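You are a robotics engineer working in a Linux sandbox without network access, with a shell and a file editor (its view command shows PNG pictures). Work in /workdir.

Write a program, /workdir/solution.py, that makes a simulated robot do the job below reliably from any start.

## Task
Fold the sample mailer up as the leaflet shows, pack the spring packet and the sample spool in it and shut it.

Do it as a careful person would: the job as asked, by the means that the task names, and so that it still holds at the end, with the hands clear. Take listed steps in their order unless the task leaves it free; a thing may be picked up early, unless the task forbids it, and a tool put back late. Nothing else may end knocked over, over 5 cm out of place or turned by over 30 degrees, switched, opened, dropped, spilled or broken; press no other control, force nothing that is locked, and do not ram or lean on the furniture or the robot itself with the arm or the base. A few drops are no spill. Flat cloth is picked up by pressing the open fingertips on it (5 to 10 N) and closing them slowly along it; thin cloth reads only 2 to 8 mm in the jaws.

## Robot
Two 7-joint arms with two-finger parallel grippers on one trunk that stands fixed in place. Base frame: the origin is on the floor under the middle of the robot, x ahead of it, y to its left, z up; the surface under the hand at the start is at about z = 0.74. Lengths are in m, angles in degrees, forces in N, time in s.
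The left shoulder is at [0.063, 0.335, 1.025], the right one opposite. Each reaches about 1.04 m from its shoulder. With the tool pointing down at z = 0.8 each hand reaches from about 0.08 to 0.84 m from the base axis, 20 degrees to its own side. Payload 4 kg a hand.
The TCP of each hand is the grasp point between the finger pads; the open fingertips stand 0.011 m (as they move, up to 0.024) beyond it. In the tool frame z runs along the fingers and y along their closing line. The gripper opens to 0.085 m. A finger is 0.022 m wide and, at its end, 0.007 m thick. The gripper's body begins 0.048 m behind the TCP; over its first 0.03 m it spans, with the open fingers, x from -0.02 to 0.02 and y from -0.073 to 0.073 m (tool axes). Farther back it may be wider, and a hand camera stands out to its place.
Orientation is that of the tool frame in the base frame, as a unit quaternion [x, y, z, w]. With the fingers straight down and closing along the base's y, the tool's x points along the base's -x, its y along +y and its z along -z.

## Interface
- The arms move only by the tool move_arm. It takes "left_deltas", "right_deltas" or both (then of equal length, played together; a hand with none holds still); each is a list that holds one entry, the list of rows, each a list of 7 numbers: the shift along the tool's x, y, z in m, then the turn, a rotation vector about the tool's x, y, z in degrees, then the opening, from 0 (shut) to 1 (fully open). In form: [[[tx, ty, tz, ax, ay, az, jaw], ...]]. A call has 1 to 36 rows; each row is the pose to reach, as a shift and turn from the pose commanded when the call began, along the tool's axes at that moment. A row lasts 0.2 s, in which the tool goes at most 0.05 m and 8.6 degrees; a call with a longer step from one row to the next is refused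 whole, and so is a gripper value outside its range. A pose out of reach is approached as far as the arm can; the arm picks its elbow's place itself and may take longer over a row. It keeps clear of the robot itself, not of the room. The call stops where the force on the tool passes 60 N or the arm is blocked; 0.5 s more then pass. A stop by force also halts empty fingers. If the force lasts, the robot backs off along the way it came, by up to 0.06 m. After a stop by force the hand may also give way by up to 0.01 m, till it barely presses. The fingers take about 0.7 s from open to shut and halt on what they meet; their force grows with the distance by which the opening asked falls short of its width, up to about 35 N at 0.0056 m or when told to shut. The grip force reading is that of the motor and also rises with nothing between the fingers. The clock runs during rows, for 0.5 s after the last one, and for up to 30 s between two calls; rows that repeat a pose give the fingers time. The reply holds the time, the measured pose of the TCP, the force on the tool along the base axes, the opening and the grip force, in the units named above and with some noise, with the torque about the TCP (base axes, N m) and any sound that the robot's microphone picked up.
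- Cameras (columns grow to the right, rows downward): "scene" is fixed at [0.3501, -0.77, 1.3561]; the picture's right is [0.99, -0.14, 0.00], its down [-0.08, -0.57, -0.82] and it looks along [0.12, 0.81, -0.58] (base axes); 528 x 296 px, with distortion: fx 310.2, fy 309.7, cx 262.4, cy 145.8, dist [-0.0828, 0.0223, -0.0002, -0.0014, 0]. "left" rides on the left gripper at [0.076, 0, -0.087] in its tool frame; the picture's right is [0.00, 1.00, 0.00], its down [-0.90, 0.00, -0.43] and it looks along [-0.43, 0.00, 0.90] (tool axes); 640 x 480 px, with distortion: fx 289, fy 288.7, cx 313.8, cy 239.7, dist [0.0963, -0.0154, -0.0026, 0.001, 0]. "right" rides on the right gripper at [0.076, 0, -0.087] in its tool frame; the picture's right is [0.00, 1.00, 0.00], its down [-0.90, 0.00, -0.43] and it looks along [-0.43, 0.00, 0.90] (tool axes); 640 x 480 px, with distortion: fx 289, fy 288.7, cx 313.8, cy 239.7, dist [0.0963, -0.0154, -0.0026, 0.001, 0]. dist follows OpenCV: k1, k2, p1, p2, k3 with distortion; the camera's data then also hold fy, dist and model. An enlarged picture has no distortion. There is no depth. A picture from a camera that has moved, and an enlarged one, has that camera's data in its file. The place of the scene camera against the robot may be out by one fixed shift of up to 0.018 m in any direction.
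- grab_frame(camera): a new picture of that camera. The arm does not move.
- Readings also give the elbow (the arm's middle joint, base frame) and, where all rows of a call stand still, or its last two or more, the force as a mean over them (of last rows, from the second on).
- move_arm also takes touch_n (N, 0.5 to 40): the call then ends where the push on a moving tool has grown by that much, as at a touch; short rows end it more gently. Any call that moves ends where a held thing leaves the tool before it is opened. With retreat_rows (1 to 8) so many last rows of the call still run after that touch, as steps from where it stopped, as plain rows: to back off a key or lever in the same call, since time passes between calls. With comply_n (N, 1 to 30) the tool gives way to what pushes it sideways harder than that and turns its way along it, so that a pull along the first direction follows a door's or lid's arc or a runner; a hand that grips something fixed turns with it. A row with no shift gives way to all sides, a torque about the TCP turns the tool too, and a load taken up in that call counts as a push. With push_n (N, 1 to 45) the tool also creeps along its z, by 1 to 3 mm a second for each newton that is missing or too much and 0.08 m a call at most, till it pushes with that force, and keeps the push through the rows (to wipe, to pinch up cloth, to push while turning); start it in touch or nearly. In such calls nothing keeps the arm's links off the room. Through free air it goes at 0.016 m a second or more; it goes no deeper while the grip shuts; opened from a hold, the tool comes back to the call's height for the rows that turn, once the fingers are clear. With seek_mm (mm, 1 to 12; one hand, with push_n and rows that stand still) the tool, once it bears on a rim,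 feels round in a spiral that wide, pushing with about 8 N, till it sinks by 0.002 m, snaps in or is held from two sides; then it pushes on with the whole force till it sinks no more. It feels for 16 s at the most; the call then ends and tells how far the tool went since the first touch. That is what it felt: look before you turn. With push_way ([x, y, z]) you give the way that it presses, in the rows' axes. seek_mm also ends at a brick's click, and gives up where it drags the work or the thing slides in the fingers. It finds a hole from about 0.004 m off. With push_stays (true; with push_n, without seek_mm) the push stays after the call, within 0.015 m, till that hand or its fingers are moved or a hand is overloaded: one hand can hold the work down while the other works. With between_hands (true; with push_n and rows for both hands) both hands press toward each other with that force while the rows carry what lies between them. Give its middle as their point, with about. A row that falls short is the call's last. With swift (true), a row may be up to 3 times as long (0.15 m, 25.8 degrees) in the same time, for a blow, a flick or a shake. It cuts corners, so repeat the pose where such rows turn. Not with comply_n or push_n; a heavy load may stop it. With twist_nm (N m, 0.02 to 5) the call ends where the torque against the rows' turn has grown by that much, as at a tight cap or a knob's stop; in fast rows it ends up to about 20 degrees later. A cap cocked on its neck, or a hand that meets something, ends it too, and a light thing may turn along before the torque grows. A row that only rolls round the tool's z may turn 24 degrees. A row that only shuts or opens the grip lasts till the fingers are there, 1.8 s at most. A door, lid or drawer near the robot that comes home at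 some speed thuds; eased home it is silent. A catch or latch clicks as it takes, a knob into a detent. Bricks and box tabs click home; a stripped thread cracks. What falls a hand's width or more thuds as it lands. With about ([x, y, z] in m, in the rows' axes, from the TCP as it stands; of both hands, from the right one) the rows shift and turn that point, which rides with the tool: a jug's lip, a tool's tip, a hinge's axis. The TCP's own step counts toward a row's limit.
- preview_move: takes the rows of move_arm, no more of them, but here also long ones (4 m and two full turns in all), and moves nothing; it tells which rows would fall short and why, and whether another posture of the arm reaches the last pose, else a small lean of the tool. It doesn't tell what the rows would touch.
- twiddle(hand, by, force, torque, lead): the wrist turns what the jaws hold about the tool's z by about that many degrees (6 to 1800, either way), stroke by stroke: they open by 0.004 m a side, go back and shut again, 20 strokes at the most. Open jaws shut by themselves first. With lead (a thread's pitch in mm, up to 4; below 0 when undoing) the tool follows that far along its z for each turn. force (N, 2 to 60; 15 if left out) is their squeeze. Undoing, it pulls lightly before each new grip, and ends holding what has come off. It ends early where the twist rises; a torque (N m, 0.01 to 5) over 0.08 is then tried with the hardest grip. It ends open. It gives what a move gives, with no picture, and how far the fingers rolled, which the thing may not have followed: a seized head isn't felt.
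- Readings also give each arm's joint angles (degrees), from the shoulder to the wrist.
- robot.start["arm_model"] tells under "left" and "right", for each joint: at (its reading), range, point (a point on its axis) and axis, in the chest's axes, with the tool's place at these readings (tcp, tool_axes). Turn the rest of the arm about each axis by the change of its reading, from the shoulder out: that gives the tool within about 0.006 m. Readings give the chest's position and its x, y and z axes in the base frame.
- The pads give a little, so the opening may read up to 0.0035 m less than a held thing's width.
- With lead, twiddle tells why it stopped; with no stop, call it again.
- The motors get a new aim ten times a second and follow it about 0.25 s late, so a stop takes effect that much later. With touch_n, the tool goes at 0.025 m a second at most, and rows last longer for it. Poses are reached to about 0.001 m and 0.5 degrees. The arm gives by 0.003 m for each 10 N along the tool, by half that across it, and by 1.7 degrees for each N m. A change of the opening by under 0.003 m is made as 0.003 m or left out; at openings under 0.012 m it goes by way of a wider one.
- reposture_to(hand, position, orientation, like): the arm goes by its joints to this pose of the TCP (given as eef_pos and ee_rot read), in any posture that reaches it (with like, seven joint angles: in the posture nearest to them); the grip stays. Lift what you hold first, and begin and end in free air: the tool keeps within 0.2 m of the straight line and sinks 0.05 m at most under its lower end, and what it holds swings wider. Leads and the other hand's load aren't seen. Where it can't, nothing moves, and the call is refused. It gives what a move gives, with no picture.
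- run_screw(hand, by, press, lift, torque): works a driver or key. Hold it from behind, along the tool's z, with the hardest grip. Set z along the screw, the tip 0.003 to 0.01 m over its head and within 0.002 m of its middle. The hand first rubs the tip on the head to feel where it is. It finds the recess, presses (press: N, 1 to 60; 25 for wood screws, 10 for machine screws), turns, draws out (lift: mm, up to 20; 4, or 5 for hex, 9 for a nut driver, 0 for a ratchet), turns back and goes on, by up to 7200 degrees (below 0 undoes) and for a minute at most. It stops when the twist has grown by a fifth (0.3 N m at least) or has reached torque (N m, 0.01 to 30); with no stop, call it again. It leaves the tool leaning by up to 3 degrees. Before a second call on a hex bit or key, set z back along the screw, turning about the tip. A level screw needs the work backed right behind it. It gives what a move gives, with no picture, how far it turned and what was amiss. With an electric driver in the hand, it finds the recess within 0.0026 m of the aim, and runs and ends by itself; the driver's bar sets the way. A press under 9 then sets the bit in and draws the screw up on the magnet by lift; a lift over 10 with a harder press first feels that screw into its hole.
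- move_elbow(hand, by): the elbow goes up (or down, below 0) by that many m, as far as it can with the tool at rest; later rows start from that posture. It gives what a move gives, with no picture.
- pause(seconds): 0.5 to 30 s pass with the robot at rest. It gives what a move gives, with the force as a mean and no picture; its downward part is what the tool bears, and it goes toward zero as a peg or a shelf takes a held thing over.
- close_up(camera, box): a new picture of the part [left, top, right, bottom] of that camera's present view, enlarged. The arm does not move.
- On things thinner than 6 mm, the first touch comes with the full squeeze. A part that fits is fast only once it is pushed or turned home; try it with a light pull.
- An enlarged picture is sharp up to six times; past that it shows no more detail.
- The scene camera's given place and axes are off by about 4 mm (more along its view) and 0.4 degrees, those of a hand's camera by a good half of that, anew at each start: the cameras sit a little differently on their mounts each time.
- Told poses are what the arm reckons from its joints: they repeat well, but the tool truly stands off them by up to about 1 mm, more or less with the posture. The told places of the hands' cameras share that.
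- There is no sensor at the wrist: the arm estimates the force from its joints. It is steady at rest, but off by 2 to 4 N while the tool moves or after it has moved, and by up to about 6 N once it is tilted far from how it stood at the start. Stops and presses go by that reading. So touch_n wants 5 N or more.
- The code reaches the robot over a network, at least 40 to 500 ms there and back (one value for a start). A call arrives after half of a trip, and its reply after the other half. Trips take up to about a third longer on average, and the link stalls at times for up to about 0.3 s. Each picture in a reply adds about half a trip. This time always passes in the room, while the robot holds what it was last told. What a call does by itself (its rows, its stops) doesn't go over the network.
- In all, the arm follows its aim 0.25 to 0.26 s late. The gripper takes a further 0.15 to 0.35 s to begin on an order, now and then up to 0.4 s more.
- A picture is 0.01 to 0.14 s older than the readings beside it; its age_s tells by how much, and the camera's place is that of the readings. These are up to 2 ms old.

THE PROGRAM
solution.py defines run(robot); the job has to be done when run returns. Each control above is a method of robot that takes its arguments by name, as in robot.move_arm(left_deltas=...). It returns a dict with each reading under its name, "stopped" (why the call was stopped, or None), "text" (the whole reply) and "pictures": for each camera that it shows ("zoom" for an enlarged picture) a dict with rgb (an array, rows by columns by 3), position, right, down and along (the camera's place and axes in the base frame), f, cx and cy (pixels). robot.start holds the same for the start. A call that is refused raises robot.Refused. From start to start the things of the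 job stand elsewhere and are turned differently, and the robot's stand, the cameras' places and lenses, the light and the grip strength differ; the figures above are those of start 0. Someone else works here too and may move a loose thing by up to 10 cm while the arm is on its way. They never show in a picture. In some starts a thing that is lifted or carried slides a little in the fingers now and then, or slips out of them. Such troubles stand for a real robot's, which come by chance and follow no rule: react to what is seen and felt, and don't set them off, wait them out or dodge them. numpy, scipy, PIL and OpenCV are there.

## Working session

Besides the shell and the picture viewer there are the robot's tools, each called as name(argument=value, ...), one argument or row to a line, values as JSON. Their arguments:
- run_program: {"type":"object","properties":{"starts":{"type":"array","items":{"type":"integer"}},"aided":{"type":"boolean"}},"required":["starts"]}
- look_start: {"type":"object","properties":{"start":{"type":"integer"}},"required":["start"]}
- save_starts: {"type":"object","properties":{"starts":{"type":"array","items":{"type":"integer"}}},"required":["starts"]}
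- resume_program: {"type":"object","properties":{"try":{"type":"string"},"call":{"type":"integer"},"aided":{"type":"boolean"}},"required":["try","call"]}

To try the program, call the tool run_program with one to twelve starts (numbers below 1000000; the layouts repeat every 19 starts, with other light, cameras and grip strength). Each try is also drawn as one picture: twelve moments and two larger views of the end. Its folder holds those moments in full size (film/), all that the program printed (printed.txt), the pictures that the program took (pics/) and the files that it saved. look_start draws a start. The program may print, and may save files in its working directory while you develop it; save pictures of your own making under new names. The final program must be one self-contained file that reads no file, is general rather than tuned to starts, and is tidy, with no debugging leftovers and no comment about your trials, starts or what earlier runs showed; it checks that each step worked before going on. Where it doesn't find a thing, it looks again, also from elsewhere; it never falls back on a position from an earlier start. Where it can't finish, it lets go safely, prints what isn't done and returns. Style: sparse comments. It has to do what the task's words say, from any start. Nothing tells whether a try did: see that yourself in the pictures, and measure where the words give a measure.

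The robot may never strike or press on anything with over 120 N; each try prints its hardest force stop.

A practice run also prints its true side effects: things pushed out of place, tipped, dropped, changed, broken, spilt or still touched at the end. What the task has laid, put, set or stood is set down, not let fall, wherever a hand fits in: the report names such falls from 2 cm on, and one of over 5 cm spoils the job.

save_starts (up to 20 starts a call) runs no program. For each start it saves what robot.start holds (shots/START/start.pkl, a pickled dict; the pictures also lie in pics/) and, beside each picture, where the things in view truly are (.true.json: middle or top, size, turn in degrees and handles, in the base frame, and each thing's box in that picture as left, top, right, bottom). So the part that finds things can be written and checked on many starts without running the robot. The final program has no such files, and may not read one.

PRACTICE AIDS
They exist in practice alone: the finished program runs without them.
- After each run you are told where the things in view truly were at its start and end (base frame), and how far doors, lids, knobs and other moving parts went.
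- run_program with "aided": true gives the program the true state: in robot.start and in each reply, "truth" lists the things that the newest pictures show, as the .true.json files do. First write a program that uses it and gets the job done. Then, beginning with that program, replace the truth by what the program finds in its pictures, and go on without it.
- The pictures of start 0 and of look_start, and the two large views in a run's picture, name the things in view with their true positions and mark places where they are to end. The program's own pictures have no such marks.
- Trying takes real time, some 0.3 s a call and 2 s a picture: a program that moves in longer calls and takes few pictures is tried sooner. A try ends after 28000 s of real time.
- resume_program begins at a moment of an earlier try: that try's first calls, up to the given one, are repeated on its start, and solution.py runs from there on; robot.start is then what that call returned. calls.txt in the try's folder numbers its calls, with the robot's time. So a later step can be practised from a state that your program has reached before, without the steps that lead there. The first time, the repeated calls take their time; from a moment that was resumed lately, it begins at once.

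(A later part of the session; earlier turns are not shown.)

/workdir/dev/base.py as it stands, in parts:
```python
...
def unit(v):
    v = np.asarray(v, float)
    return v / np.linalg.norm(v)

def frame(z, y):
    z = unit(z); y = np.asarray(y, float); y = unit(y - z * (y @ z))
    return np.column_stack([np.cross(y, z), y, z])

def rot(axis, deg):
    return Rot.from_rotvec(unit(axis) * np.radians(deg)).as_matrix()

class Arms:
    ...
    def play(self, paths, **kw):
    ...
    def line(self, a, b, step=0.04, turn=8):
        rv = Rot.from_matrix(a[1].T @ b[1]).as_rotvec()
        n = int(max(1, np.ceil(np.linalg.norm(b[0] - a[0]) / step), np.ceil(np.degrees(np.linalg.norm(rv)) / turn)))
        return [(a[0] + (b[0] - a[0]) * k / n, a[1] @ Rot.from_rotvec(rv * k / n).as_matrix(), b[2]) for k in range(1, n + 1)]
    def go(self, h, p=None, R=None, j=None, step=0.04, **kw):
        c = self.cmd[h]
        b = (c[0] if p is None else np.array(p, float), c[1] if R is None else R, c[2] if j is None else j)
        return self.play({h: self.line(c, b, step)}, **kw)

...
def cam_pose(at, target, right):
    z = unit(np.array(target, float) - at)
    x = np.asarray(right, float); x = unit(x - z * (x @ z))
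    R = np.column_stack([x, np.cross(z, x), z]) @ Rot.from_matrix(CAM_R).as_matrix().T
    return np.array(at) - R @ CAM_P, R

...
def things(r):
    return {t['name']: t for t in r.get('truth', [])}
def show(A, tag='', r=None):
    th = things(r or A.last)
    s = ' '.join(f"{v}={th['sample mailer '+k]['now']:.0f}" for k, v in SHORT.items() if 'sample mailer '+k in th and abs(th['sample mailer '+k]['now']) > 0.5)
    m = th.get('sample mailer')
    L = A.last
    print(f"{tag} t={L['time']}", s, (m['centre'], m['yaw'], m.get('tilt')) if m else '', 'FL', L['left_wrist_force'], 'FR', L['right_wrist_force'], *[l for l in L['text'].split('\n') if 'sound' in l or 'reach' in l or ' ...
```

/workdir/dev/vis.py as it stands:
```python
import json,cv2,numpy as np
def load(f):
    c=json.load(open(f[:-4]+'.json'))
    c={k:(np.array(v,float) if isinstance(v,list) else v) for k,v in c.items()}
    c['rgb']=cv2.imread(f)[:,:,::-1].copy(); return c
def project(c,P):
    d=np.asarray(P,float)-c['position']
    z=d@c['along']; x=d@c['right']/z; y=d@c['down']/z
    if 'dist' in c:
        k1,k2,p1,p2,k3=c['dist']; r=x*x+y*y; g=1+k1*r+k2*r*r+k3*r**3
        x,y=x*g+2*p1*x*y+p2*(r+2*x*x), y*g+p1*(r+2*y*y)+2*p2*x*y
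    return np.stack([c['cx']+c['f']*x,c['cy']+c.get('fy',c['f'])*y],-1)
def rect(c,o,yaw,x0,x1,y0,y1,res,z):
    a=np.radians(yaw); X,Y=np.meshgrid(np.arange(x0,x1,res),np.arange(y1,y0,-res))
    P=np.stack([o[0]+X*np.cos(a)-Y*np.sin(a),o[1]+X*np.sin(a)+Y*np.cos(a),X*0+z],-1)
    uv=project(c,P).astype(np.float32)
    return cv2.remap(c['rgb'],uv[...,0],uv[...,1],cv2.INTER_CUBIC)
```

run_program(
  starts=[0],
  aided=true,
)

```text
start 0: the program ran to its end; ended at 24 s after 23 calls; force stops 0; side effects: none; picture: runs/004_start0/film.png
truly, at the start (base frame, m): sample mailer middle [0.497, 0.06, 0.741], turned 152.0 degrees; spring packet middle [0.429, -0.32, 0.749], turned 64.0 degrees; sample mailer inside top [0.495, 0.056, 0.743], turned 152.0 degrees; sample spool middle [0.4, 0.337, 0.749], turned -89.0 degrees; sample mailer left lid wing middle [0.509, -0.144, 0.741], turned to 0.0 degrees (shut 90.0, open 0.0); sample mailer right front ear middle [0.435, 0.19, 0.741], turned to -0.0 degrees (shut 90.0, open 0.0); sample mailer left back ear middle [0.559, -0.07, 0.741], turned to 0.0 degrees (shut 90.0, open 0.0); sample mailer lid middle [0.416, -0.095, 0.741], turned to -0.0 degrees (shut 90.0, open 0.0); sample mailer front wall middle [0.538, 0.138, 0.741], turned to 0.0 degrees (shut 90.0, open 0.0); sample mailer tuck flap middle [0.378, -0.168, 0.741], turned to -0.0 degrees (shut 90.0, open 0.0); sample mailer back wall middle [0.456, -0.018, 0.741], turned to -0.0 degrees (shut 90.0, open 0.0); sample mailer left outer wall middle [0.608, 0.002, 0.741], turned to -0.0 degrees (shut 90.0, open 0.0); sample mailer left wall top middle [0.639, -0.014, 0.741], turned to 0.0 degrees (shut 90.0, open 0.0); sample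 mailer left inner wall middle [0.669, -0.03, 0.741], turned to 0.0 degrees (shut 90.0, open 0.0); sample mailer right outer wall middle [0.386, 0.118, 0.741], turned to -0.0 degrees (shut 90.0, open 0.0); sample mailer left front ear middle [0.639, 0.083, 0.741], turned to -0.0 degrees (shut 90.0, open 0.0)
truly, at the end (base frame, m): sample mailer middle [0.477, 0.013, 0.741], turned 151.0 degrees; spring packet middle [0.429, -0.32, 0.749], turned 64.0 degrees; sample mailer inside top [0.475, 0.01, 0.743], turned 151.0 degrees; sample spool middle [0.4, 0.337, 0.749], turned -89.0 degrees; sample mailer back wall middle [0.434, -0.064, 0.741], turned to -0.0 degrees (shut 90.0, open 0.0); sample mailer front wall middle [0.52, 0.09, 0.742], turned to 0.0 degrees (shut 90.0, open 0.0); sample mailer left outer wall middle [0.586, -0.048, 0.742], turned to 0.0 degrees (shut 90.0, open 0.0); sample mailer left back ear middle [0.535, -0.118, 0.742], turned to 0.0 degrees (shut 90.0, open 0.0); sample mailer right outer wall middle [0.368, 0.074, 0.742], turned to 0.0 degrees (shut 90.0, open 0.0); sample mailer right back ear middle [0.335, -0.006, 0.742], turned to 0.0 degrees (shut 90.0, open 0.0); sample mailer lid middle [0.392, -0.139, 0.741], turned to 0.0 degrees (shut 90.0, open 0.0); sample mailer left front ear middle [0.62, 0.033, 0.742], turned to 0.0 degrees (shut 90.0, open 0.0); sample mailer left wall top middle [0.617, -0.065, 0.742], turned to 0.0 degrees (shut 90.0, open 0.0); sample mailer right front ear middle [0.419, 0.145, 0.742], turned to 0.0 degrees (shut 90.0, open 0.0); sample mailer right wall top middle [0.338, 0.091, 0.742], turned to -0.0 degrees (shut 90.0, open 0.0); sample mailer left lid wing middle [0.484, -0.19, 0.742], turned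 to 0.0 degrees (shut 90.0, open 0.0)
truly, parts that move: sample mailer left lid wing turns from 90 (shut) to 0 (open) degrees: 0 at the start, 0 to 0 on the way, 0 at the end; sample mailer right front ear turns from 90 (shut) to 0 (open) degrees: -0 at the start, -0 to -0 on the way, 0 at the end; sample mailer left back ear turns from 90 (shut) to 0 (open) degrees: 0 at the start, 0 to 0 on the way, 0 at the end; sample mailer lid turns from 90 (shut) to 0 (open) degrees: -0 at the start, -0 to -0 on the way, 0 at the end; sample mailer front wall turns from 90 (shut) to 0 (open) degrees: 0 at the start, 0 to 0 on the way, 0 at the end; sample mailer tuck flap turns from 90 (shut) to 0 (open) degrees: -0 at the start, -0 to -0 on the way, -0 at the end; sample mailer back wall turns from 90 (shut) to 0 (open) degrees: -0 at the start, -0 to -0 on the way, -0 at the end; sample mailer left outer wall turns from 90 (shut) to 0 (open) degrees: -0 at the start, -0 to -0 on the way, 0 at the end
.0138] [0.748, 0.59, -0.221, 0.21] 0.0
 t=8.3  ([0.497, 0.06, 0.741], 152.0, 0) FL [-0.4, -1.1, 0.7] FR [-2.1, -1.7, -0.1]
 t=13.1  ([0.497, 0.06, 0.741], 152.0, 0) FL [0.9, -0.9, -0.4] FR [-1.1, -1.0, 0.8]
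STOPPED stopped in row 1 (left hand): the force on the tool changed by as much as was asked; the commanded pose now lies on the row's line, as far along as the tool got
time: 14.8
left_eef_pos: [0.4971, 0.0602, 0.7537]
left_ee_rot: [0.708, 0.707, -0.001, 0.002]
left_wrist_force: [0.7, -1.1, 2.2]
left_torque: [0.17, 0.23, 0.07]
left_finger_gap: 0.0851
left_gripper_force: 0.3
left_joint angles: [40.7, 48.5, 15.1, 92.9, -17.5, 40.8, -107.0]
left_elbow: [0.3039, 0.128, 1.302]
right_eef_pos: [0.45, -0.35, 1.0001]
right_ee_rot: [0.706, 0.708, -0.001, -0.001]
right_wrist_force: [-1.3, -0.9, 0.7]
right_torque: [-0.08, -0.09, 0.19]
right_finger_gap: 0.0
right_gripper_force: 27.0
right_joint angles: [-14.2, 14.8, -14.1, 98.7, 3.8, 67.1, 89.2]
right_elbow: [0.1612, -0.361, 1.4321]
left joints allow a turn about the tool's z of: [350.0, -100.0]
chest position: [-0.0001, -0.0001, 1.0247]
chest axes: [[1.0, 0.0, 0.0], [0.0, 1.0, 0.0], [0.0, 0.0, 1.0]]
stopped in row 1 (left hand): the force on the tool changed by as much as was asked; the commanded pose now lies on the row's line, as far along as the tool got
time: 15.5
left_eef_pos: [0.4971, 0.0602, 0.7536]
left_ee_rot: [0.708, 0.707, -0.001, 0.002]
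left_wrist_force: [-0.6, -0.1, 6.8]
left_torque: [0.18, 0.27, 0.05]
left_finger_gap: 0.0851
left_gripper_force: 0.5
left_joint angles: [40.6, 48.5, 15.1, 92.9, -17.6, 40.7, -106.9]
left_elbow: [0.3039, 0.128, 1.302]
right_eef_pos: [0.4499, -0.35, 1.0002]
right_ee_rot: [0.706, 0.708, -0.001, -0.001]
right_wrist_force: [-1.4, -0.9, 0.7]
right_torque: [-0.06, -0.09, 0.18]
right_finger_gap: 0.0
right_gripper_force: 27.5
right_joint angles: [-14.2, 14.8, -14.1, 98.7, 3.8, 67.1, 89.2]
right_elbow: [0.1612, -0.361, 1.4321]
left joints allow a turn about the tool's z of: [350.0, -100.0]
chest position: [-0.0002, -0.0001, 1.0247]
chest axes: [[1.0, 0.0, 0.0001], [0.0, 1.0, 0.0], [-0.0001, 0.0, 1.0]]
 t=16.9  ([0.478, 0.059, 0.741], 153.0, 0) FL [2.2, -0.4, 4.8] FR [-1.4, -0.9, 0.7]
[0.4688 0.0601 0.7535]
 t=18.2  ([0.479, 0.06, 0.741], 152.0, 0) FL [1.6, -0.7, 3.8] FR [-1.3, -0.9, 0.7]
[0.4671 0.0588 0.7536]
pic t=18.2  ([0.479, 0.06, 0.741], 152.0, 0) FL [1.6, -0.7, 3.8] FR [-1.3, -0.9, 0.7]
pic t=23.5  ([0.477, 0.013, 0.741], 151.0, 0) FL [0.9, -1.3, -0.2] FR [-0.4, -0.9, 1.6]
```

```bash
cd /workdir; d=$(ls -d runs/* | tail -1); ls $d/pics/*.png; head -4 $d/printed.txt
```

```text
runs/004_start0/pics/000_left.png
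runs/004_start0/pics/000_right.png
runs/004_start0/pics/000_scene.png
runs/004_start0/pics/002_zoom.png
runs/004_start0/pics/003_zoom.png
runs/004_start0/pics/005_zoom.png
runs/004_start0/pics/006_zoom.png
runs/004_start0/pics/009_zoom.png
runs/004_start0/pics/010_zoom.png
runs/004_start0/pics/012_zoom.png
runs/004_start0/pics/013_zoom.png
runs/004_start0/pics/022_scene.png
runs/004_start0/pics/027_scene.png
[0.4617, -0.3501, 1.0138] [0.112, 0.947, -0.302, -0.007] 0.0851
[0.4613, -0.3496, 1.0135] [0.747, 0.59, -0.221, 0.21] 0.0851
[0.4613, -0.3497, 1.0138] [0.748, 0.59, -0.221, 0.21] 0.0341
[0.4613, -0.3497, 1.0138] [0.748, 0.59, -0.221, 0.21] 0.0
```

```bash
cd /workdir; python3 - <<'EOF'
import sys; sys.path.insert(0,'dev')
from vis import *
from scipy.spatial.transform import Rotation as Rot
d='runs/004_start0/pics/'
def g(f,p,q,ax,w,z0,z1,res):
    R=Rot.from_quat(q).as_matrix(); c=load(d+f)
    X,Z=np.meshgrid(np.arange(-w,w,res),np.arange(z0,z1,res))
    P=np.array(p)+X[...,None]*R[:,ax]+Z[...,None]*R[:,2]
    uv=project(c,P).astype(np.float32)
    im=cv2.remap(c['rgb'],uv[...,0],uv[...,1],cv2.INTER_CUBIC)[:,:,::-1]
    im=(255*(im/255.)**0.6).astype(np.uint8).copy()
    for x in np.arange(-0.3,0.3,0.01):
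        for y in np.arange(-0.3,0.31,0.01):
            u,v=int(round((x+w)/res)),int(round((y-z0)/res))
            big=(round(x*100)%5==0 and round(y*100)%5==0)
            cv2.circle(im,(u,v),2 if big else 1,(0,0,255),-1)
            if big: cv2.putText(im,f'{x*1000:.0f},{y*1000:.0f}',(u+2,v-2),0,0.35,(0,255,255))
    return im
q1=[0.112, 0.947, -0.302, -0.007]; q2=[0.748, 0.59, -0.221, 0.21]; p=[0.4613, -0.3497, 1.0138]
a=np.hstack([g('002_zoom.png',p,q1,0,0.125,-0.2,0.04,0.0005),g('005_zoom.png',p,q2,1,0.1,-0.2,0.04,0.0005),g('009_zoom.png',p,q2,1,0.09,-0.2,0.04,0.0005),g('012_zoom.png',p,q2,1,0.09,-0.2,0.04,0.0005)])
cv2.imwrite('pics/a.jpg',a)
EOF
```

```text
(no output)
```

View /workdir/pics/a.jpg

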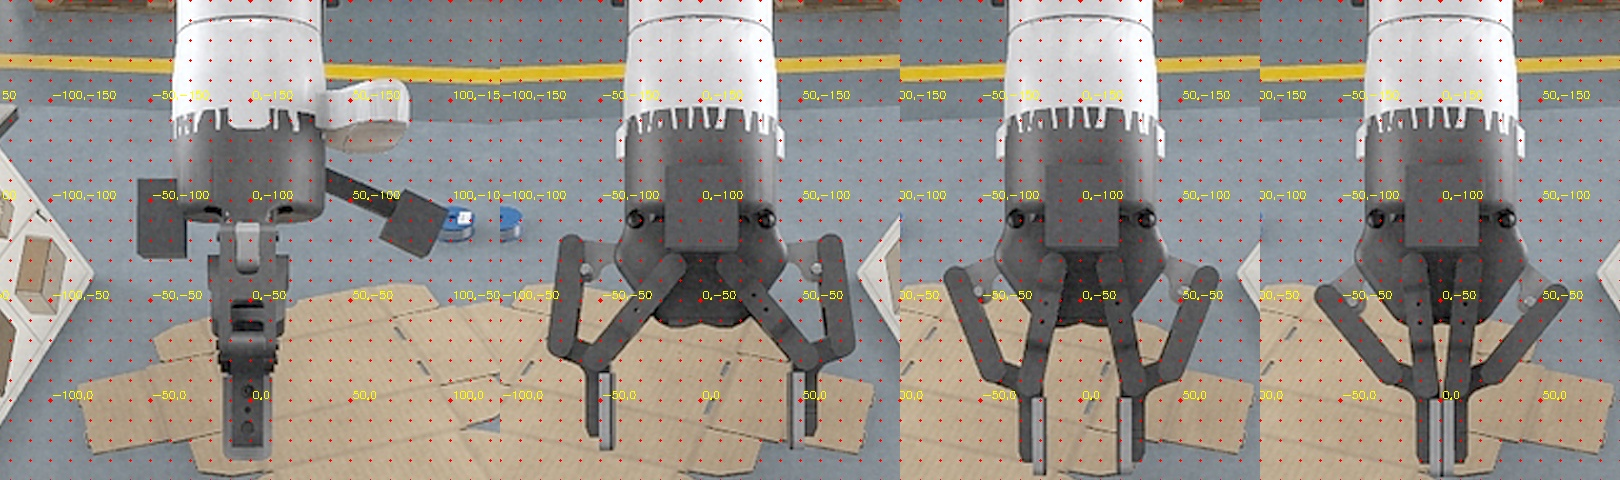

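```bash
cd /workdir; cat >> dev/base.py <<'EOF'

def tip_len(j):
    return 0.011 + np.sqrt(0.0575**2 - (0.037 - (0.0854 - 0.085*j)/2)**2) - 0.044

class Box:
    def __init__(self, r):
        th = things(r)
        m = th['sample mailer']
        a = np.radians(m['yaw']); c = np.array(m['centre'][:2])
        nom = {'front wall':(0,-56.5),'back wall':(0,56.5),'left outer wall':(-93.3,0),'right outer wall':(93.3,0)}
        P=[(0,0)]; Q=[c]
        for k,v in nom.items():
            if 'sample mailer '+k in th: P.append(v); Q.append(th['sample mailer '+k]['pivot'][:2])
        flat = all(abs(t.get('now',0))<1 for t in th.values())
        if flat:
            for k,v in {'front wall':(0,-88),'back wall':(0,88),'left outer wall':(-125,0),'right outer wall':(125,0),'left wall top':(-160,0),'right wall top':(160,0),'left inner wall':(-194,0),'right inner wall':(194,0),'lid':(0,174.4),'tuck flap':(0,257.3)}.items():
                if 'sample mailer '+k in th: P.append(v); Q.append(th['sample mailer '+k]['centre'][:2])
        P=np.array(P)/1000; Q=np.array(Q)
        if len(P)>3:
            p=(P-P.mean(0))@[1,1j]; q=(Q-Q.mean(0))@[1,1j]
            a2=np.angle((q*p.conj()).sum()); a=a+np.clip((a2-a+np.pi)%(2*np.pi)-np.pi,-0.0087,0.0087)
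        self.R = rot([0,0,1], np.degrees(a))
        self.o = np.r_[Q.mean(0)-self.R[:2,:2]@P.mean(0), 0.74]
    def w(self, p): return self.o + self.R @ np.array(p, float) / 1000
    def pose(self, tip, R, j):
        R = self.R @ R
        return (self.w(tip) - R[:, 2] * tip_len(j), R, j)
    def tip(self, A, h):
        p, R = A.pose(h)
        return 1000 * self.R.T @ (p + R[:, 2] * tip_len(A.last[h+'_finger_gap']/0.085) - self.o)

def via(A, step=0.04, **kw):
    paths = {}
    for h in ('left', 'right'):
        if h in kw:
            c = A.cmd[h]; out = []
            for b in kw.pop(h):
                out += A.line(c, b, step); c = b
            paths[h] = out
    return A.play(paths, **kw)
def lean(dx, dy, deg, y):
    d = unit([dx, dy, 0]) * np.sin(np.radians(deg))
    return frame([-d[0], -d[1], -np.cos(np.radians(deg))], y)
def overview(A, robot):
    m = things(robot.start)['sample mailer']; a=np.radians(m['yaw'])
    c = np.array(m['centre']) + 0.07*np.array([-np.sin(a),np.cos(a),0])
    A.go('left', [0.45,0.42,1.05])
    p,R = cam_pose([c[0]+0.05,c[1],1.2],[c[0]+0.12,c[1],0.74],[0,1,0])
    A.go('right', p, R)
    r = robot.grab_frame(camera='right')
    print(len(things(r)), 'things')
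    return r
EOF
cat > dev/e4.py <<'EOF'
def run(robot):
    A = Arms(robot)
    B = Box(overview(A, robot))
    RR = frame([0,0,-1],[1,0,0])
    RL = lean(-1,0,35,[0,1,0])
    RR = frame([0,0,-1],[0,-1,0])
    print((B.R@RL)[:,0],(B.R@RR)[:,0])
    via(A, right=[B.pose([50,-135,200],RR,0)])
    via(A, left=[B.pose([-50,20,150],RL,0),B.pose([-50,20,20],RL,0)], right=[B.pose([50,-135,15],RR,0)])
    show(A,'above'); print(A.last['left_joint angles'],A.last['right_joint angles'], len(things(A.last)))
    via(A, left=[B.pose([-50,20,0],RL,0)], step=0.002, touch_n=15); show(A,'hold'); print(B.tip(A,'left'))
    via(A, right=[B.pose([50,-135,-5],RR,0)], step=0.002, touch_n=5); show(A,'table'); print(B.tip(A,'right'))
    z0 = B.tip(A,'right')[2]+0.6
    for y in (-131,-129,-128,-127,-126.5,-126,-125.5):
        via(A, right=[B.pose([50,y,z0],RR,0)]*3); show(A,f'y {y}'); print(B.tip(A,'right'))
    def arc(a, r=62.0):
        a=np.radians(a); return B.pose([50,-56.5-7-r*np.cos(a),z0+r*np.sin(a)],RR,0)
    for a in range(10,51,10):
        via(A, right=[arc(a-7),arc(a-3),arc(a),arc(a),arc(a)]); show(A,f'a {a}')
    for y,z in ((-85,45),(-65,45),(-120,45),(-45,45),(-120,45),(-25,35),(-120,45)):
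        via(A, right=[B.pose([50,y,z],RR,0)]*3, step=0.01); show(A,f'push {y} {z}')
        if y==-120:
            A.last=robot.pause(seconds=5); show(A,'  wait')
    A.last=robot.pause(seconds=20); show(A,'  wait')
EOF
cat dev/base.py dev/e4.py > solution.py
```

```text
(no output)
```

run_program(
  starts=[1],
  aided=true,
)

```text
start 1: the program ran to its end; ended at 126 s after 35 calls; force stops 1, the hardest at 60 N; side effects: none; picture: runs/005_start1/film.png
truly, at the start (base frame, m): sample mailer middle [0.507, -0.047, 0.741], turned -88.0 degrees; spring packet middle [0.376, -0.285, 0.749], turned 62.0 degrees; sample mailer inside top [0.511, -0.047, 0.743], turned -88.0 degrees; sample spool middle [0.579, 0.328, 0.749], turned -118.0 degrees; sample mailer right outer wall middle [0.511, -0.172, 0.741], turned to -0.0 degrees (shut 90.0, open 0.0); sample mailer right wall top middle [0.512, -0.207, 0.741], turned to 0.0 degrees (shut 90.0, open 0.0); sample mailer right inner wall middle [0.513, -0.241, 0.741], turned to 0.0 degrees (shut 90.0, open 0.0); sample mailer left inner wall middle [0.502, 0.147, 0.741], turned to 0.0 degrees (shut 90.0, open 0.0); sample mailer right front ear middle [0.424, -0.164, 0.741], turned to -0.0 degrees (shut 90.0, open 0.0); sample mailer right back ear middle [0.597, -0.159, 0.741], turned to 0.0 degrees (shut 90.0, open 0.0); sample mailer left wall top middle [0.503, 0.113, 0.741], turned to 0.0 degrees (shut 90.0, open 0.0); sample mailer left outer wall middle [0.504, 0.078, 0.741], turned to -0.0 degrees (shut 90.0, open 0.0); sample mailer front wall middle [0.42, -0.049, 0.741], turned to 0.0 degrees (shut 90.0, open 0.0); sample mailer back wall middle [0.595, -0.044,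 0.741], turned to -0.0 degrees (shut 90.0, open 0.0); sample mailer left front ear middle [0.417, 0.065, 0.741], turned to -0.0 degrees (shut 90.0, open 0.0); sample mailer left back ear middle [0.591, 0.071, 0.741], turned to 0.0 degrees (shut 90.0, open 0.0)
truly, at the end (base frame, m): sample mailer middle [0.509, -0.047, 0.742], turned -88.0 degrees; spring packet middle [0.376, -0.285, 0.749], turned 62.0 degrees; sample mailer inside top [0.513, -0.047, 0.743], turned -88.0 degrees; sample spool middle [0.579, 0.328, 0.749], turned -118.0 degrees; sample mailer left outer wall middle [0.505, 0.078, 0.742], turned to 0.0 degrees (shut 90.0, open 0.0); sample mailer left wall top middle [0.504, 0.113, 0.742], turned to -0.0 degrees (shut 90.0, open 0.0); sample mailer left inner wall middle [0.503, 0.147, 0.742], turned to -0.0 degrees (shut 90.0, open 0.0); sample mailer left back ear middle [0.592, 0.071, 0.742], turned to 0.0 degrees (shut 90.0, open 0.0); sample mailer front wall middle [0.421, -0.05, 0.742], turned to -0.0 degrees (shut 90.0, open 0.0); sample mailer left front ear middle [0.419, 0.065, 0.742], turned to 0.0 degrees (shut 90.0, open 0.0); sample mailer right front ear middle [0.426, -0.165, 0.742], turned to 0.0 degrees (shut 90.0, open 0.0); sample mailer back wall middle [0.597, -0.044, 0.742], turned to -0.0 degrees (shut 90.0, open 0.0); sample mailer left lid wing middle [0.68, 0.064, 0.742], turned to 0.0 degrees (shut 90.0, open 0.0); sample mailer right outer wall middle [0.513, -0.172, 0.742], turned to -0.0 degrees (shut 90.0, open 0.0); sample mailer right wall top middle [0.514, -0.207, 0.742], turned to -0.0 degrees (shut 90.0, open 0.0); sample mailer lid middle [0.683, -0.041, 0.741], turned to 0.0 degrees (shut 90.0, open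 0.0)
truly, parts that move: sample mailer right outer wall turns from 90 (shut) to 0 (open) degrees: -0 at the start, -0 to -0 on the way, -0 at the end; sample mailer right wall top turns from 90 (shut) to 0 (open) degrees: 0 at the start, 0 to 0 on the way, -0 at the end; sample mailer right inner wall turns from 90 (shut) to 0 (open) degrees: 0 at the start, 0 to 0 on the way, -0 at the end; sample mailer left inner wall turns from 90 (shut) to 0 (open) degrees: 0 at the start, 0 to 0 on the way, -0 at the end; sample mailer right front ear turns from 90 (shut) to 0 (open) degrees: -0 at the start, -0 to -0 on the way, 0 at the end; sample mailer right back ear turns from 90 (shut) to 0 (open) degrees: 0 at the start, 0 to 0 on the way, 0 at the end; sample mailer left wall top turns from 90 (shut) to 0 (open) degrees: 0 at the start, 0 to 0 on the way, -0 at the end; sample mailer left outer wall turns from 90 (shut) to 0 (open) degrees: -0 at the start, -0 to -0 on the way, 0 at the end
8.0, 0) FL [-0.6, -0.9, 0.5] FR [-0.2, -0.6, 2.2]
[  50.5408 -129.1776   -1.4165]
y -128 t=54.3  ([0.507, -0.047, 0.742], -88.0, 0) FL [-0.5, -0.8, 0.4] FR [-0.6, -0.6, 1.0]
[  50.1765 -127.9663   -1.6165]
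y -127 t=55.9  ([0.509, -0.047, 0.742], -88.0, 0) FL [-0.4, -0.8, 0.5] FR [-0.8, -1.2, 0.5]
[  50.318  -126.5699   -1.2165]
y -126.5 t=57.3  ([0.509, -0.047, 0.742], -88.0, 0) FL [-0.6, -0.8, 0.5] FR [-0.6, -1.2, 0.4]
[  50.321  -126.4699   -1.2165]
y -126 t=58.8  ([0.509, -0.047, 0.742], -88.0, 0) FL [-0.4, -1.0, 0.4] FR [-0.3, -1.3, 0.5]
[  50.7475 -125.5822   -1.3165]
y -125.5 t=60.3  ([0.509, -0.047, 0.742], -88.0, 0) FL [-0.5, -1.0, 0.4] FR [-0.3, -1.3, 0.5]
[  50.7475 -125.5822   -1.3165]
a 10 t=62.3  ([0.509, -0.047, 0.742], -88.0, 0) FL [-0.4, -1.0, 0.5] FR [1.3, -1.3, 2.1]
a 20 t=64.2  ([0.509, -0.047, 0.742], -88.0, 0) FL [-0.4, -0.9, 0.5] FR [-0.7, 0.6, 1.0]
a 30 t=66.2  ([0.509, -0.047, 0.742], -88.0, 0) FL [-0.4, -1.0, 0.5] FR [-0.6, -1.3, 1.2]
a 40 t=68.1  ([0.509, -0.047, 0.742], -88.0, 0) FL [-0.5, -1.0, 0.4] FR [-0.1, -0.2, 3.0]
a 50 t=70.0  ([0.509, -0.047, 0.742], -88.0, 0) FL [-0.5, -0.9, 0.4] FR [1.0, -0.6, 2.6]
push -85 45 t=71.7  ([0.509, -0.047, 0.742], -88.0, 0) FL [-0.4, -0.8, 0.4] FR [0.0, -0.4, 2.8]
push -65 45 t=73.7  ([0.509, -0.047, 0.742], -88.0, 0) FL [-0.6, -1.0, 0.6] FR [-0.3, -0.3, 1.5]
push -120 45 t=76.2  ([0.509, -0.047, 0.742], -88.0, 0) FL [-0.7, -1.1, 0.5] FR [-0.4, -1.9, 1.3]
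  wait t=82.1  ([0.509, -0.047, 0.742], -88.0, 0) FL [-0.6, -0.9, 0.6] FR [0.0, -2.0, 1.1]
push -45 45 t=84.5  ([0.509, -0.047, 0.742], -88.0, 0) FL [-0.7, -1.0, 0.6] FR [-0.5, -0.4, 2.3] right hand out of reach, approached as far as the arm can: row 7 (row 7: joint 6, 7 at its end (1 is at the shoulder); short by 0.01 m and 0.0 degrees)
push -120 45 t=87.5  ([0.509, -0.047, 0.742], -88.0, 0) FL [-0.5, -0.9, 0.7] FR [1.7, -0.2, 0.7]
  wait t=93.3  ([0.509, -0.047, 0.742], -88.0, 0) FL [-0.7, -0.9, 0.6] FR [1.6, -0.2, 0.7]
push -25 35 t=96.1  ([0.509, -0.047, 0.742], -88.0, 0) FL [-0.6, -0.8, 0.7] FR [-0.2, -0.4, 2.4] right hand out of reach, approached as far as the arm can: row 9 (row 9: joint 6, 7 at its end (1 is at the shoulder); short by 0.01 m and 1.0 degrees)
push -120 45 t=99.4  ([0.509, -0.047, 0.742], -88.0, 0) FL [-0.6, -0.7, 0.7] FR [-0.1, 0.6, 1.1]
  wait t=105.3  ([0.509, -0.047, 0.742], -88.0, 0) FL [-0.8, -0.8, 0.7] FR [0.0, 0.8, 1.4]
  wait t=126.2  ([0.509, -0.047, 0.742], -88.0, 0) FL [-0.7, -0.7, 0.7] FR [0.2, 0.6, 1.2]
```

```bash
cd /workdir; d=$(ls -d runs/* | tail -1); head -32 $d/printed.txt | cut -c1-200
```

```text
16 things
[-0.0243  0.8188 -0.5736] [ 0.0297 -0.9996  0.    ]
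STOPPED stopped in row 5 (right hand): the force on the tool passed its limit at 60 N (the readings are from after the stop); the commanded pose is now the measured one
above t=11.2  ([0.507, -0.047, 0.741], -88.0, 0) FL [-1.7, -0.2, 0.6] FR [-0.7, -2.7, 5.5]
[-54.1, 33.1, -79.4, 99.2, 28.2, 66.1, 175.1] [-8.6, 58.0, -67.9, 132.7, 85.2, 56.8, 153.7] 16
hold t=48.1  ([0.507, -0.047, 0.741], -88.0, 0) FL [-0.7, -1.1, 0.5] FR [-0.1, -3.1, 4.7] left hand out of reach, approached as far as the arm can: row 3 (row 3: joint 7 at its end (1 is at the should
[-116.1823   13.6226   46.3992]
STOPPED stopped in row 3 (right hand): the force on the tool changed by as much as was asked; the commanded pose now lies on the row's line, as far along as the tool got
table t=49.7  ([0.507, -0.047, 0.741], -88.0, 0) FL [-0.6, -0.9, 0.5] FR [0.1, 0.0, 2.2]
[ 104.9429 -166.6996   -0.8537]
y -131 t=51.3  ([0.507, -0.047, 0.741], -88.0, 0) FL [-0.5, -0.8, 0.7] FR [-1.2, -0.9, 2.0]
[  50.0728 -131.4648   -1.6165]
y -129 t=52.8  ([0.507, -0.047, 0.741], -88.0, 0) FL [-0.6, -0.9, 0.5] FR [-0.2, -0.6, 2.2]
[  50.5408 -129.1776   -1.4165]
y -128 t=54.3  ([0.507, -0.047, 0.742], -88.0, 0) FL [-0.5, -0.8, 0.4] FR [-0.6, -0.6, 1.0]
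[  50.1765 -127.9663   -1.6165]
y -127 t=55.9  ([0.509, -0.047, 0.742], -88.0, 0) FL [-0.4, -0.8, 0.5] FR [-0.8, -1.2, 0.5]
[  50.318  -126.5699   -1.2165]
y -126.5 t=57.3  ([0.509, -0.047, 0.742], -88.0, 0) FL [-0.6, -0.8, 0.5] FR [-0.6, -1.2, 0.4]
[  50.321  -126.4699   -1.2165]
y -126 t=58.8  ([0.509, -0.047, 0.742], -88.0, 0) FL [-0.4, -1.0, 0.4] FR [-0.3, -1.3, 0.5]
[  50.7475 -125.5822   -1.3165]
y -125.5 t=60.3  ([0.509, -0.047, 0.742], -88.0, 0) FL [-0.5, -1.0, 0.4] FR [-0.3, -1.3, 0.5]
[  50.7475 -125.5822   -1.3165]
a 10 t=62.3  ([0.509, -0.047, 0.742], -88.0, 0) FL [-0.4, -1.0, 0.5] FR [1.3, -1.3, 2.1]
a 20 t=64.2  ([0.509, -0.047, 0.742], -88.0, 0) FL [-0.4, -0.9, 0.5] FR [-0.7, 0.6, 1.0]
a 30 t=66.2  ([0.509, -0.047, 0.742], -88.0, 0) FL [-0.4, -1.0, 0.5] FR [-0.6, -1.3, 1.2]
a 40 t=68.1  ([0.509, -0.047, 0.742], -88.0, 0) FL [-0.5, -1.0, 0.4] FR [-0.1, -0.2, 3.0]
a 50 t=70.0  ([0.509, -0.047, 0.742], -88.0, 0) FL [-0.5, -0.9, 0.4] FR [1.0, -0.6, 2.6]
push -85 45 t=71.7  ([0.509, -0.047, 0.742], -88.0, 0) FL [-0.4, -0.8, 0.4] FR [0.0, -0.4, 2.8]
push -65 45 t=73.7  ([0.509, -0.047, 0.742], -88.0, 0) FL [-0.6, -1.0, 0.6] FR [-0.3, -0.3, 1.5]
push -120 45 t=76.2  ([0.509, -0.047, 0.742], -88.0, 0) FL [-0.7, -1.1, 0.5] FR [-0.4, -1.9, 1.3]
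```

```bash
cd /workdir; cat >> dev/base.py <<'EOF'

def hand(az, dx=1, dy=0, deg=0):
    """camera side toward azimuth az when upright, then leant toward (dx,dy) by deg"""
    a = np.radians(az)
    R = np.column_stack([[np.cos(a), np.sin(a), 0], [np.sin(a), -np.cos(a), 0], [0, 0, -1]])
    return rot([-dy, dx, 0], deg) @ R
def unwind(A):
    paths = {}
    for h, y in (('left', 0.36), ('right', -0.36)):
        q7 = A.last[h+'_joint angles'][6]
        m = A.robot.start['arm_model'][h]
        s = np.sign(m['axis'][6][2]) * np.sign(q7)
        p0 = A.cmd[h][0]
        paths[h] = [(p0 + (np.array([0.45, y, 1.05]) - p0) * k / 22, hand(s * 180 * (1 - k / 22)), 1) for k in range(1, 23)]
    A.play(paths)
def overview(A, robot):
    unwind(A)
    m = things(robot.start)['sample mailer']; a=np.radians(m['yaw'])
    c = np.array(m['centre']) + 0.07*np.array([-np.sin(a),np.cos(a),0])
    p,R = cam_pose([c[0],c[1],1.2],[c[0]-0.08,c[1],0.74],[0,-1,0])
    A.go('right', p, R)
    r = robot.grab_frame(camera='right')
    print(len(things(r)), 'things')
    return r
EOF
sed -i 's/RL = lean(-1,0,35,\[0,1,0\])/RL = hand(0,-1,0,35)/; s/RR = frame(\[0,0,-1\],\[0,-1,0\])/RR = hand(180)/' dev/e4.py
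sed -i 's/for y in (-131,-129,-128,-127,-126.5,-126,-125.5)/for y in (-129,-128,-127,-126)/' dev/e4.py
cat dev/base.py dev/e4.py > solution.py
```

```text
(no output)
```

run_program(
  starts=[1],
  aided=true,
)

```text
start 1: the program ran to its end; ended at 95 s after 27 calls; force stops 0; side effects: sm box is still touched; picture: runs/006_start1/film.png
truly, at the start (base frame, m): sample mailer middle [0.507, -0.047, 0.741], turned -88.0 degrees; spring packet middle [0.376, -0.285, 0.749], turned 62.0 degrees; sample mailer inside top [0.511, -0.047, 0.743], turned -88.0 degrees; sample spool middle [0.579, 0.328, 0.749], turned -118.0 degrees; sample mailer right outer wall middle [0.511, -0.172, 0.741], turned to -0.0 degrees (shut 90.0, open 0.0); sample mailer right wall top middle [0.512, -0.207, 0.741], turned to 0.0 degrees (shut 90.0, open 0.0); sample mailer right inner wall middle [0.513, -0.241, 0.741], turned to 0.0 degrees (shut 90.0, open 0.0); sample mailer left inner wall middle [0.502, 0.147, 0.741], turned to 0.0 degrees (shut 90.0, open 0.0); sample mailer right front ear middle [0.424, -0.164, 0.741], turned to -0.0 degrees (shut 90.0, open 0.0); sample mailer right back ear middle [0.597, -0.159, 0.741], turned to 0.0 degrees (shut 90.0, open 0.0); sample mailer left wall top middle [0.503, 0.113, 0.741], turned to 0.0 degrees (shut 90.0, open 0.0); sample mailer left outer wall middle [0.504, 0.078, 0.741], turned to -0.0 degrees (shut 90.0, open 0.0); sample mailer front wall middle [0.42, -0.049, 0.741], turned to 0.0 degrees (shut 90.0, open 0.0); sample mailer back wall middle [0.595, -0.044, 0.741], turned to -0.0 degrees (shut 90.0, open 0.0); sample mailer left front ear middle [0.417, 0.065, 0.741], turned to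 -0.0 degrees (shut 90.0, open 0.0); sample mailer left back ear middle [0.591, 0.071, 0.741], turned to 0.0 degrees (shut 90.0, open 0.0)
truly, at the end (base frame, m): sample mailer middle [0.507, -0.047, 0.741], turned -88.0 degrees; spring packet middle [0.376, -0.285, 0.749], turned 62.0 degrees; sample mailer inside top [0.511, -0.047, 0.743], turned -88.0 degrees; sample spool middle [0.579, 0.328, 0.749], turned -118.0 degrees; sample mailer left outer wall middle [0.504, 0.078, 0.741], turned to -0.0 degrees (shut 90.0, open 0.0); sample mailer left back ear middle [0.591, 0.071, 0.741], turned to 0.0 degrees (shut 90.0, open 0.0); sample mailer front wall middle [0.42, -0.05, 0.741], turned to -0.0 degrees (shut 90.0, open 0.0); sample mailer back wall middle [0.596, -0.044, 0.741], turned to -0.0 degrees (shut 90.0, open 0.0); sample mailer right front ear middle [0.424, -0.164, 0.741], turned to -0.0 degrees (shut 90.0, open 0.0); sample mailer left wall top middle [0.503, 0.113, 0.741], turned to 0.0 degrees (shut 90.0, open 0.0); sample mailer left front ear middle [0.417, 0.065, 0.741], turned to -0.0 degrees (shut 90.0, open 0.0); sample mailer left inner wall middle [0.502, 0.147, 0.741], turned to 0.0 degrees (shut 90.0, open 0.0); sample mailer right outer wall middle [0.511, -0.172, 0.741], turned to -0.0 degrees (shut 90.0, open 0.0); sample mailer left lid wing middle [0.679, 0.063, 0.741], turned to 0.0 degrees (shut 90.0, open 0.0); sample mailer lid middle [0.682, -0.042, 0.741], turned to 0.0 degrees (shut 90.0, open 0.0); sample mailer right wall top middle [0.512, -0.207, 0.741], turned to 0.0 degrees (shut 90.0, open 0.0)
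truly, parts that move: sample mailer right outer wall turns from 90 (shut) to 0 (open) degrees: -0 at the start, -0 to -0 on the way, -0 at the end; sample mailer right wall top turns from 90 (shut) to 0 (open) degrees: 0 at the start, 0 to 0 on the way, 0 at the end; sample mailer right inner wall turns from 90 (shut) to 0 (open) degrees: 0 at the start, 0 to 0 on the way, 0 at the end; sample mailer left inner wall turns from 90 (shut) to 0 (open) degrees: 0 at the start, 0 to 0 on the way, 0 at the end; sample mailer right front ear turns from 90 (shut) to 0 (open) degrees: -0 at the start, -0 to -0 on the way, -0 at the end; sample mailer right back ear turns from 90 (shut) to 0 (open) degrees: 0 at the start, 0 to 0 on the way, 0 at the end; sample mailer left wall top turns from 90 (shut) to 0 (open) degrees: 0 at the start, 0 to 0 on the way, 0 at the end; sample mailer left outer wall turns from 90 (shut) to 0 (open) degrees: -0 at the start, -0 to -0 on the way, -0 at the end
6, 1.3]
[-5.1, 55.2, -34.4, 99.0, -16.5, 21.9, 89.3] [17.8, 38.7, -26.0, 116.5, 31.7, 31.6, 25.3] 16
hold t=18.9  ([0.507, -0.047, 0.741], -88.0, 0) FL [-4.1, 1.6, 14.8] FR [0.7, -0.7, 1.2]
[-49.5929  20.0509   8.0245]
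STOPPED stopped in row 11 (right hand): the force on the tool changed by as much as was asked; the commanded pose now lies on the row's line, as far along as the tool got
table t=22.0  ([0.507, -0.047, 0.741], -88.0, 0) FL [-1.0, -0.6, 1.4] FR [0.4, -2.9, 1.4]
[  50.0148 -135.3076   -1.2167]
y -129 t=23.4  ([0.507, -0.047, 0.741], -88.0, 0) FL [-0.7, -0.7, 1.2] FR [0.8, -1.0, 2.4]
[  50.3986 -128.8159   -1.0167]
y -128 t=25.0  ([0.507, -0.047, 0.741], -88.0, 0) FL [-0.6, -0.7, 1.2] FR [-1.7, -1.9, 2.3]
[  50.0185 -128.1048   -0.9167]
y -127 t=26.5  ([0.507, -0.047, 0.741], -88.0, 0) FL [-0.6, -0.6, 1.3] FR [-0.7, -1.4, 2.4]
[  50.5466 -127.1194   -0.6167]
y -126 t=28.0  ([0.507, -0.047, 0.741], -88.0, 0) FL [-0.6, -0.8, 1.3] FR [0.9, -1.7, 1.7]
[  50.4834 -125.8171   -0.7167]
a 10 t=29.9  ([0.507, -0.047, 0.741], -88.0, 0) FL [-0.7, -0.8, 1.2] FR [-0.9, -0.6, 3.0]
a 20 t=31.9  ([0.507, -0.047, 0.741], -88.0, 0) FL [-0.5, -0.7, 1.3] FR [0.1, -1.0, 2.1]
a 30 t=33.8  ([0.507, -0.047, 0.741], -88.0, 0) FL [-0.8, -0.9, 1.3] FR [-1.2, -2.2, 3.0]
a 40 t=35.7  ([0.507, -0.047, 0.741], -88.0, 0) FL [-0.7, -0.9, 1.1] FR [-0.8, -2.2, 1.2]
a 50 t=37.6  ([0.507, -0.047, 0.741], -88.0, 0) FL [-0.7, -0.9, 1.2] FR [1.2, -0.4, 1.9]
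push -85 45 t=39.4  ([0.507, -0.047, 0.741], -88.0, 0) FL [-0.7, -0.9, 1.3] FR [-0.1, -2.0, 1.8]
push -65 45 t=41.1  ([0.507, -0.047, 0.741], -88.0, 0) FL [-0.7, -0.9, 1.4] FR [-0.3, -2.2, 2.1]
push -120 45 t=43.6  ([0.507, -0.047, 0.741], -88.0, 0) FL [-0.7, -1.0, 1.3] FR [-1.3, -1.5, 2.4]
  wait t=49.5  ([0.507, -0.047, 0.741], -88.0, 0) FL [-0.6, -0.9, 1.4] FR [-1.3, -1.5, 2.2]
push -45 45 t=52.4  ([0.507, -0.047, 0.741], -88.0, 0) FL [-0.8, -1.1, 1.4] FR [0.6, -0.8, 1.3]
push -120 45 t=55.4  ([0.507, -0.047, 0.741], -88.0, 0) FL [-0.6, -1.1, 1.3] FR [0.4, -1.6, 2.5]
  wait t=61.2  ([0.507, -0.047, 0.741], -88.0, 0) FL [-0.7, -1.2, 1.2] FR [0.5, -1.6, 2.5]
push -25 35 t=64.5  ([0.507, -0.047, 0.741], -88.0, 0) FL [-0.6, -1.1, 1.3] FR [-0.1, 0.1, 0.4]
push -120 45 t=67.8  ([0.507, -0.047, 0.741], -88.0, 0) FL [-0.6, -1.2, 1.3] FR [-0.4, -2.0, 4.0]
  wait t=73.7  ([0.507, -0.047, 0.741], -88.0, 0) FL [-0.6, -1.1, 1.4] FR [-0.5, -1.9, 4.0]
  wait t=94.6  ([0.507, -0.047, 0.741], -88.0, 0) FL [-0.8, -1.0, 1.5] FR [-0.5, -2.1, 4.2]
```

```bash
cd /workdir; d=$(ls -d runs/* | tail -1); head -12 $d/printed.txt | cut -c1-200
```

```text
16 things
[ 0.0232 -0.8188  0.5736] [-0.0283  0.9996  0.    ]
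above t=15.7  ([0.507, -0.047, 0.741], -88.0, 0) FL [-0.9, -1.4, 0.5] FR [0.8, -0.6, 1.3]
[-5.1, 55.2, -34.4, 99.0, -16.5, 21.9, 89.3] [17.8, 38.7, -26.0, 116.5, 31.7, 31.6, 25.3] 16
hold t=18.9  ([0.507, -0.047, 0.741], -88.0, 0) FL [-4.1, 1.6, 14.8] FR [0.7, -0.7, 1.2]
[-49.5929  20.0509   8.0245]
STOPPED stopped in row 11 (right hand): the force on the tool changed by as much as was asked; the commanded pose now lies on the row's line, as far along as the tool got
table t=22.0  ([0.507, -0.047, 0.741], -88.0, 0) FL [-1.0, -0.6, 1.4] FR [0.4, -2.9, 1.4]
[  50.0148 -135.3076   -1.2167]
y -129 t=23.4  ([0.507, -0.047, 0.741], -88.0, 0) FL [-0.7, -0.7, 1.2] FR [0.8, -1.0, 2.4]
[  50.3986 -128.8159   -1.0167]
y -128 t=25.0  ([0.507, -0.047, 0.741], -88.0, 0) FL [-0.6, -0.7, 1.2] FR [-1.7, -1.9, 2.3]
```

```bash
cd /workdir; head -8 runs/006_start1/calls.txt; cat > dev/e5.py <<'EOF'
def run(robot):
    A = Arms(robot)
    B = Box(robot.start)
    RL = hand(0,-1,0,35)
    RR = hand(180)
    via(A, right=[B.pose([50,-135,-5],RR,0)], step=0.002, touch_n=5); show(A,'table'); print(B.tip(A,'right'))
    z0 = B.tip(A,'right')[2]+0.6
    via(A, left=[B.pose([-50,20,11],RL,0)], right=[B.pose([50,-130,z0],RR,0)])
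    via(A, left=[A.cmd['left']]*4, push_n=15, push_stays=True, push_way=list(A.cmd['left'][1].T@[0,0,-1])); show(A,'hold'); print(B.tip(A,'left'), A.last['text'].split('\n')[-1])
    for y in (-126,-124.5,-123):
        via(A, right=[B.pose([50,y,z0],RR,0)]*3); show(A,f'y {y}'); print(B.tip(A,'right'))
    def arc(a, r=59.5):
        a=np.radians(a); return B.pose([50,-56.5-7-r*np.cos(a),z0+r*np.sin(a)],RR,0)
    for a in range(10,51,10):
        via(A, right=[arc(a-7),arc(a-3),arc(a),arc(a)]); show(A,f'a {a}')
    for y,z in ((-85,45),(-65,45),(-120,45),(-45,45),(-120,45),(-25,35),(-120,45)):
        via(A, right=[B.pose([50,y,z],RR,0)]*2, step=0.02); show(A,f'push {y} {z}')
        if y==-120:
            A.last=robot.pause(seconds=2); show(A,'  wait')
    A.last=robot.pause(seconds=10); show(A,'  wait')
EOF
cat dev/base.py dev/e5.py > solution.py
```

```text
1 5.1 s move_arm
2 7.8 s move_arm
3 8.2 s grab_frame
4 11.7 s move_arm
5 15.7 s move_arm
6 18.9 s move_arm
7 22.0 s move_arm
8 23.4 s move_arm
```

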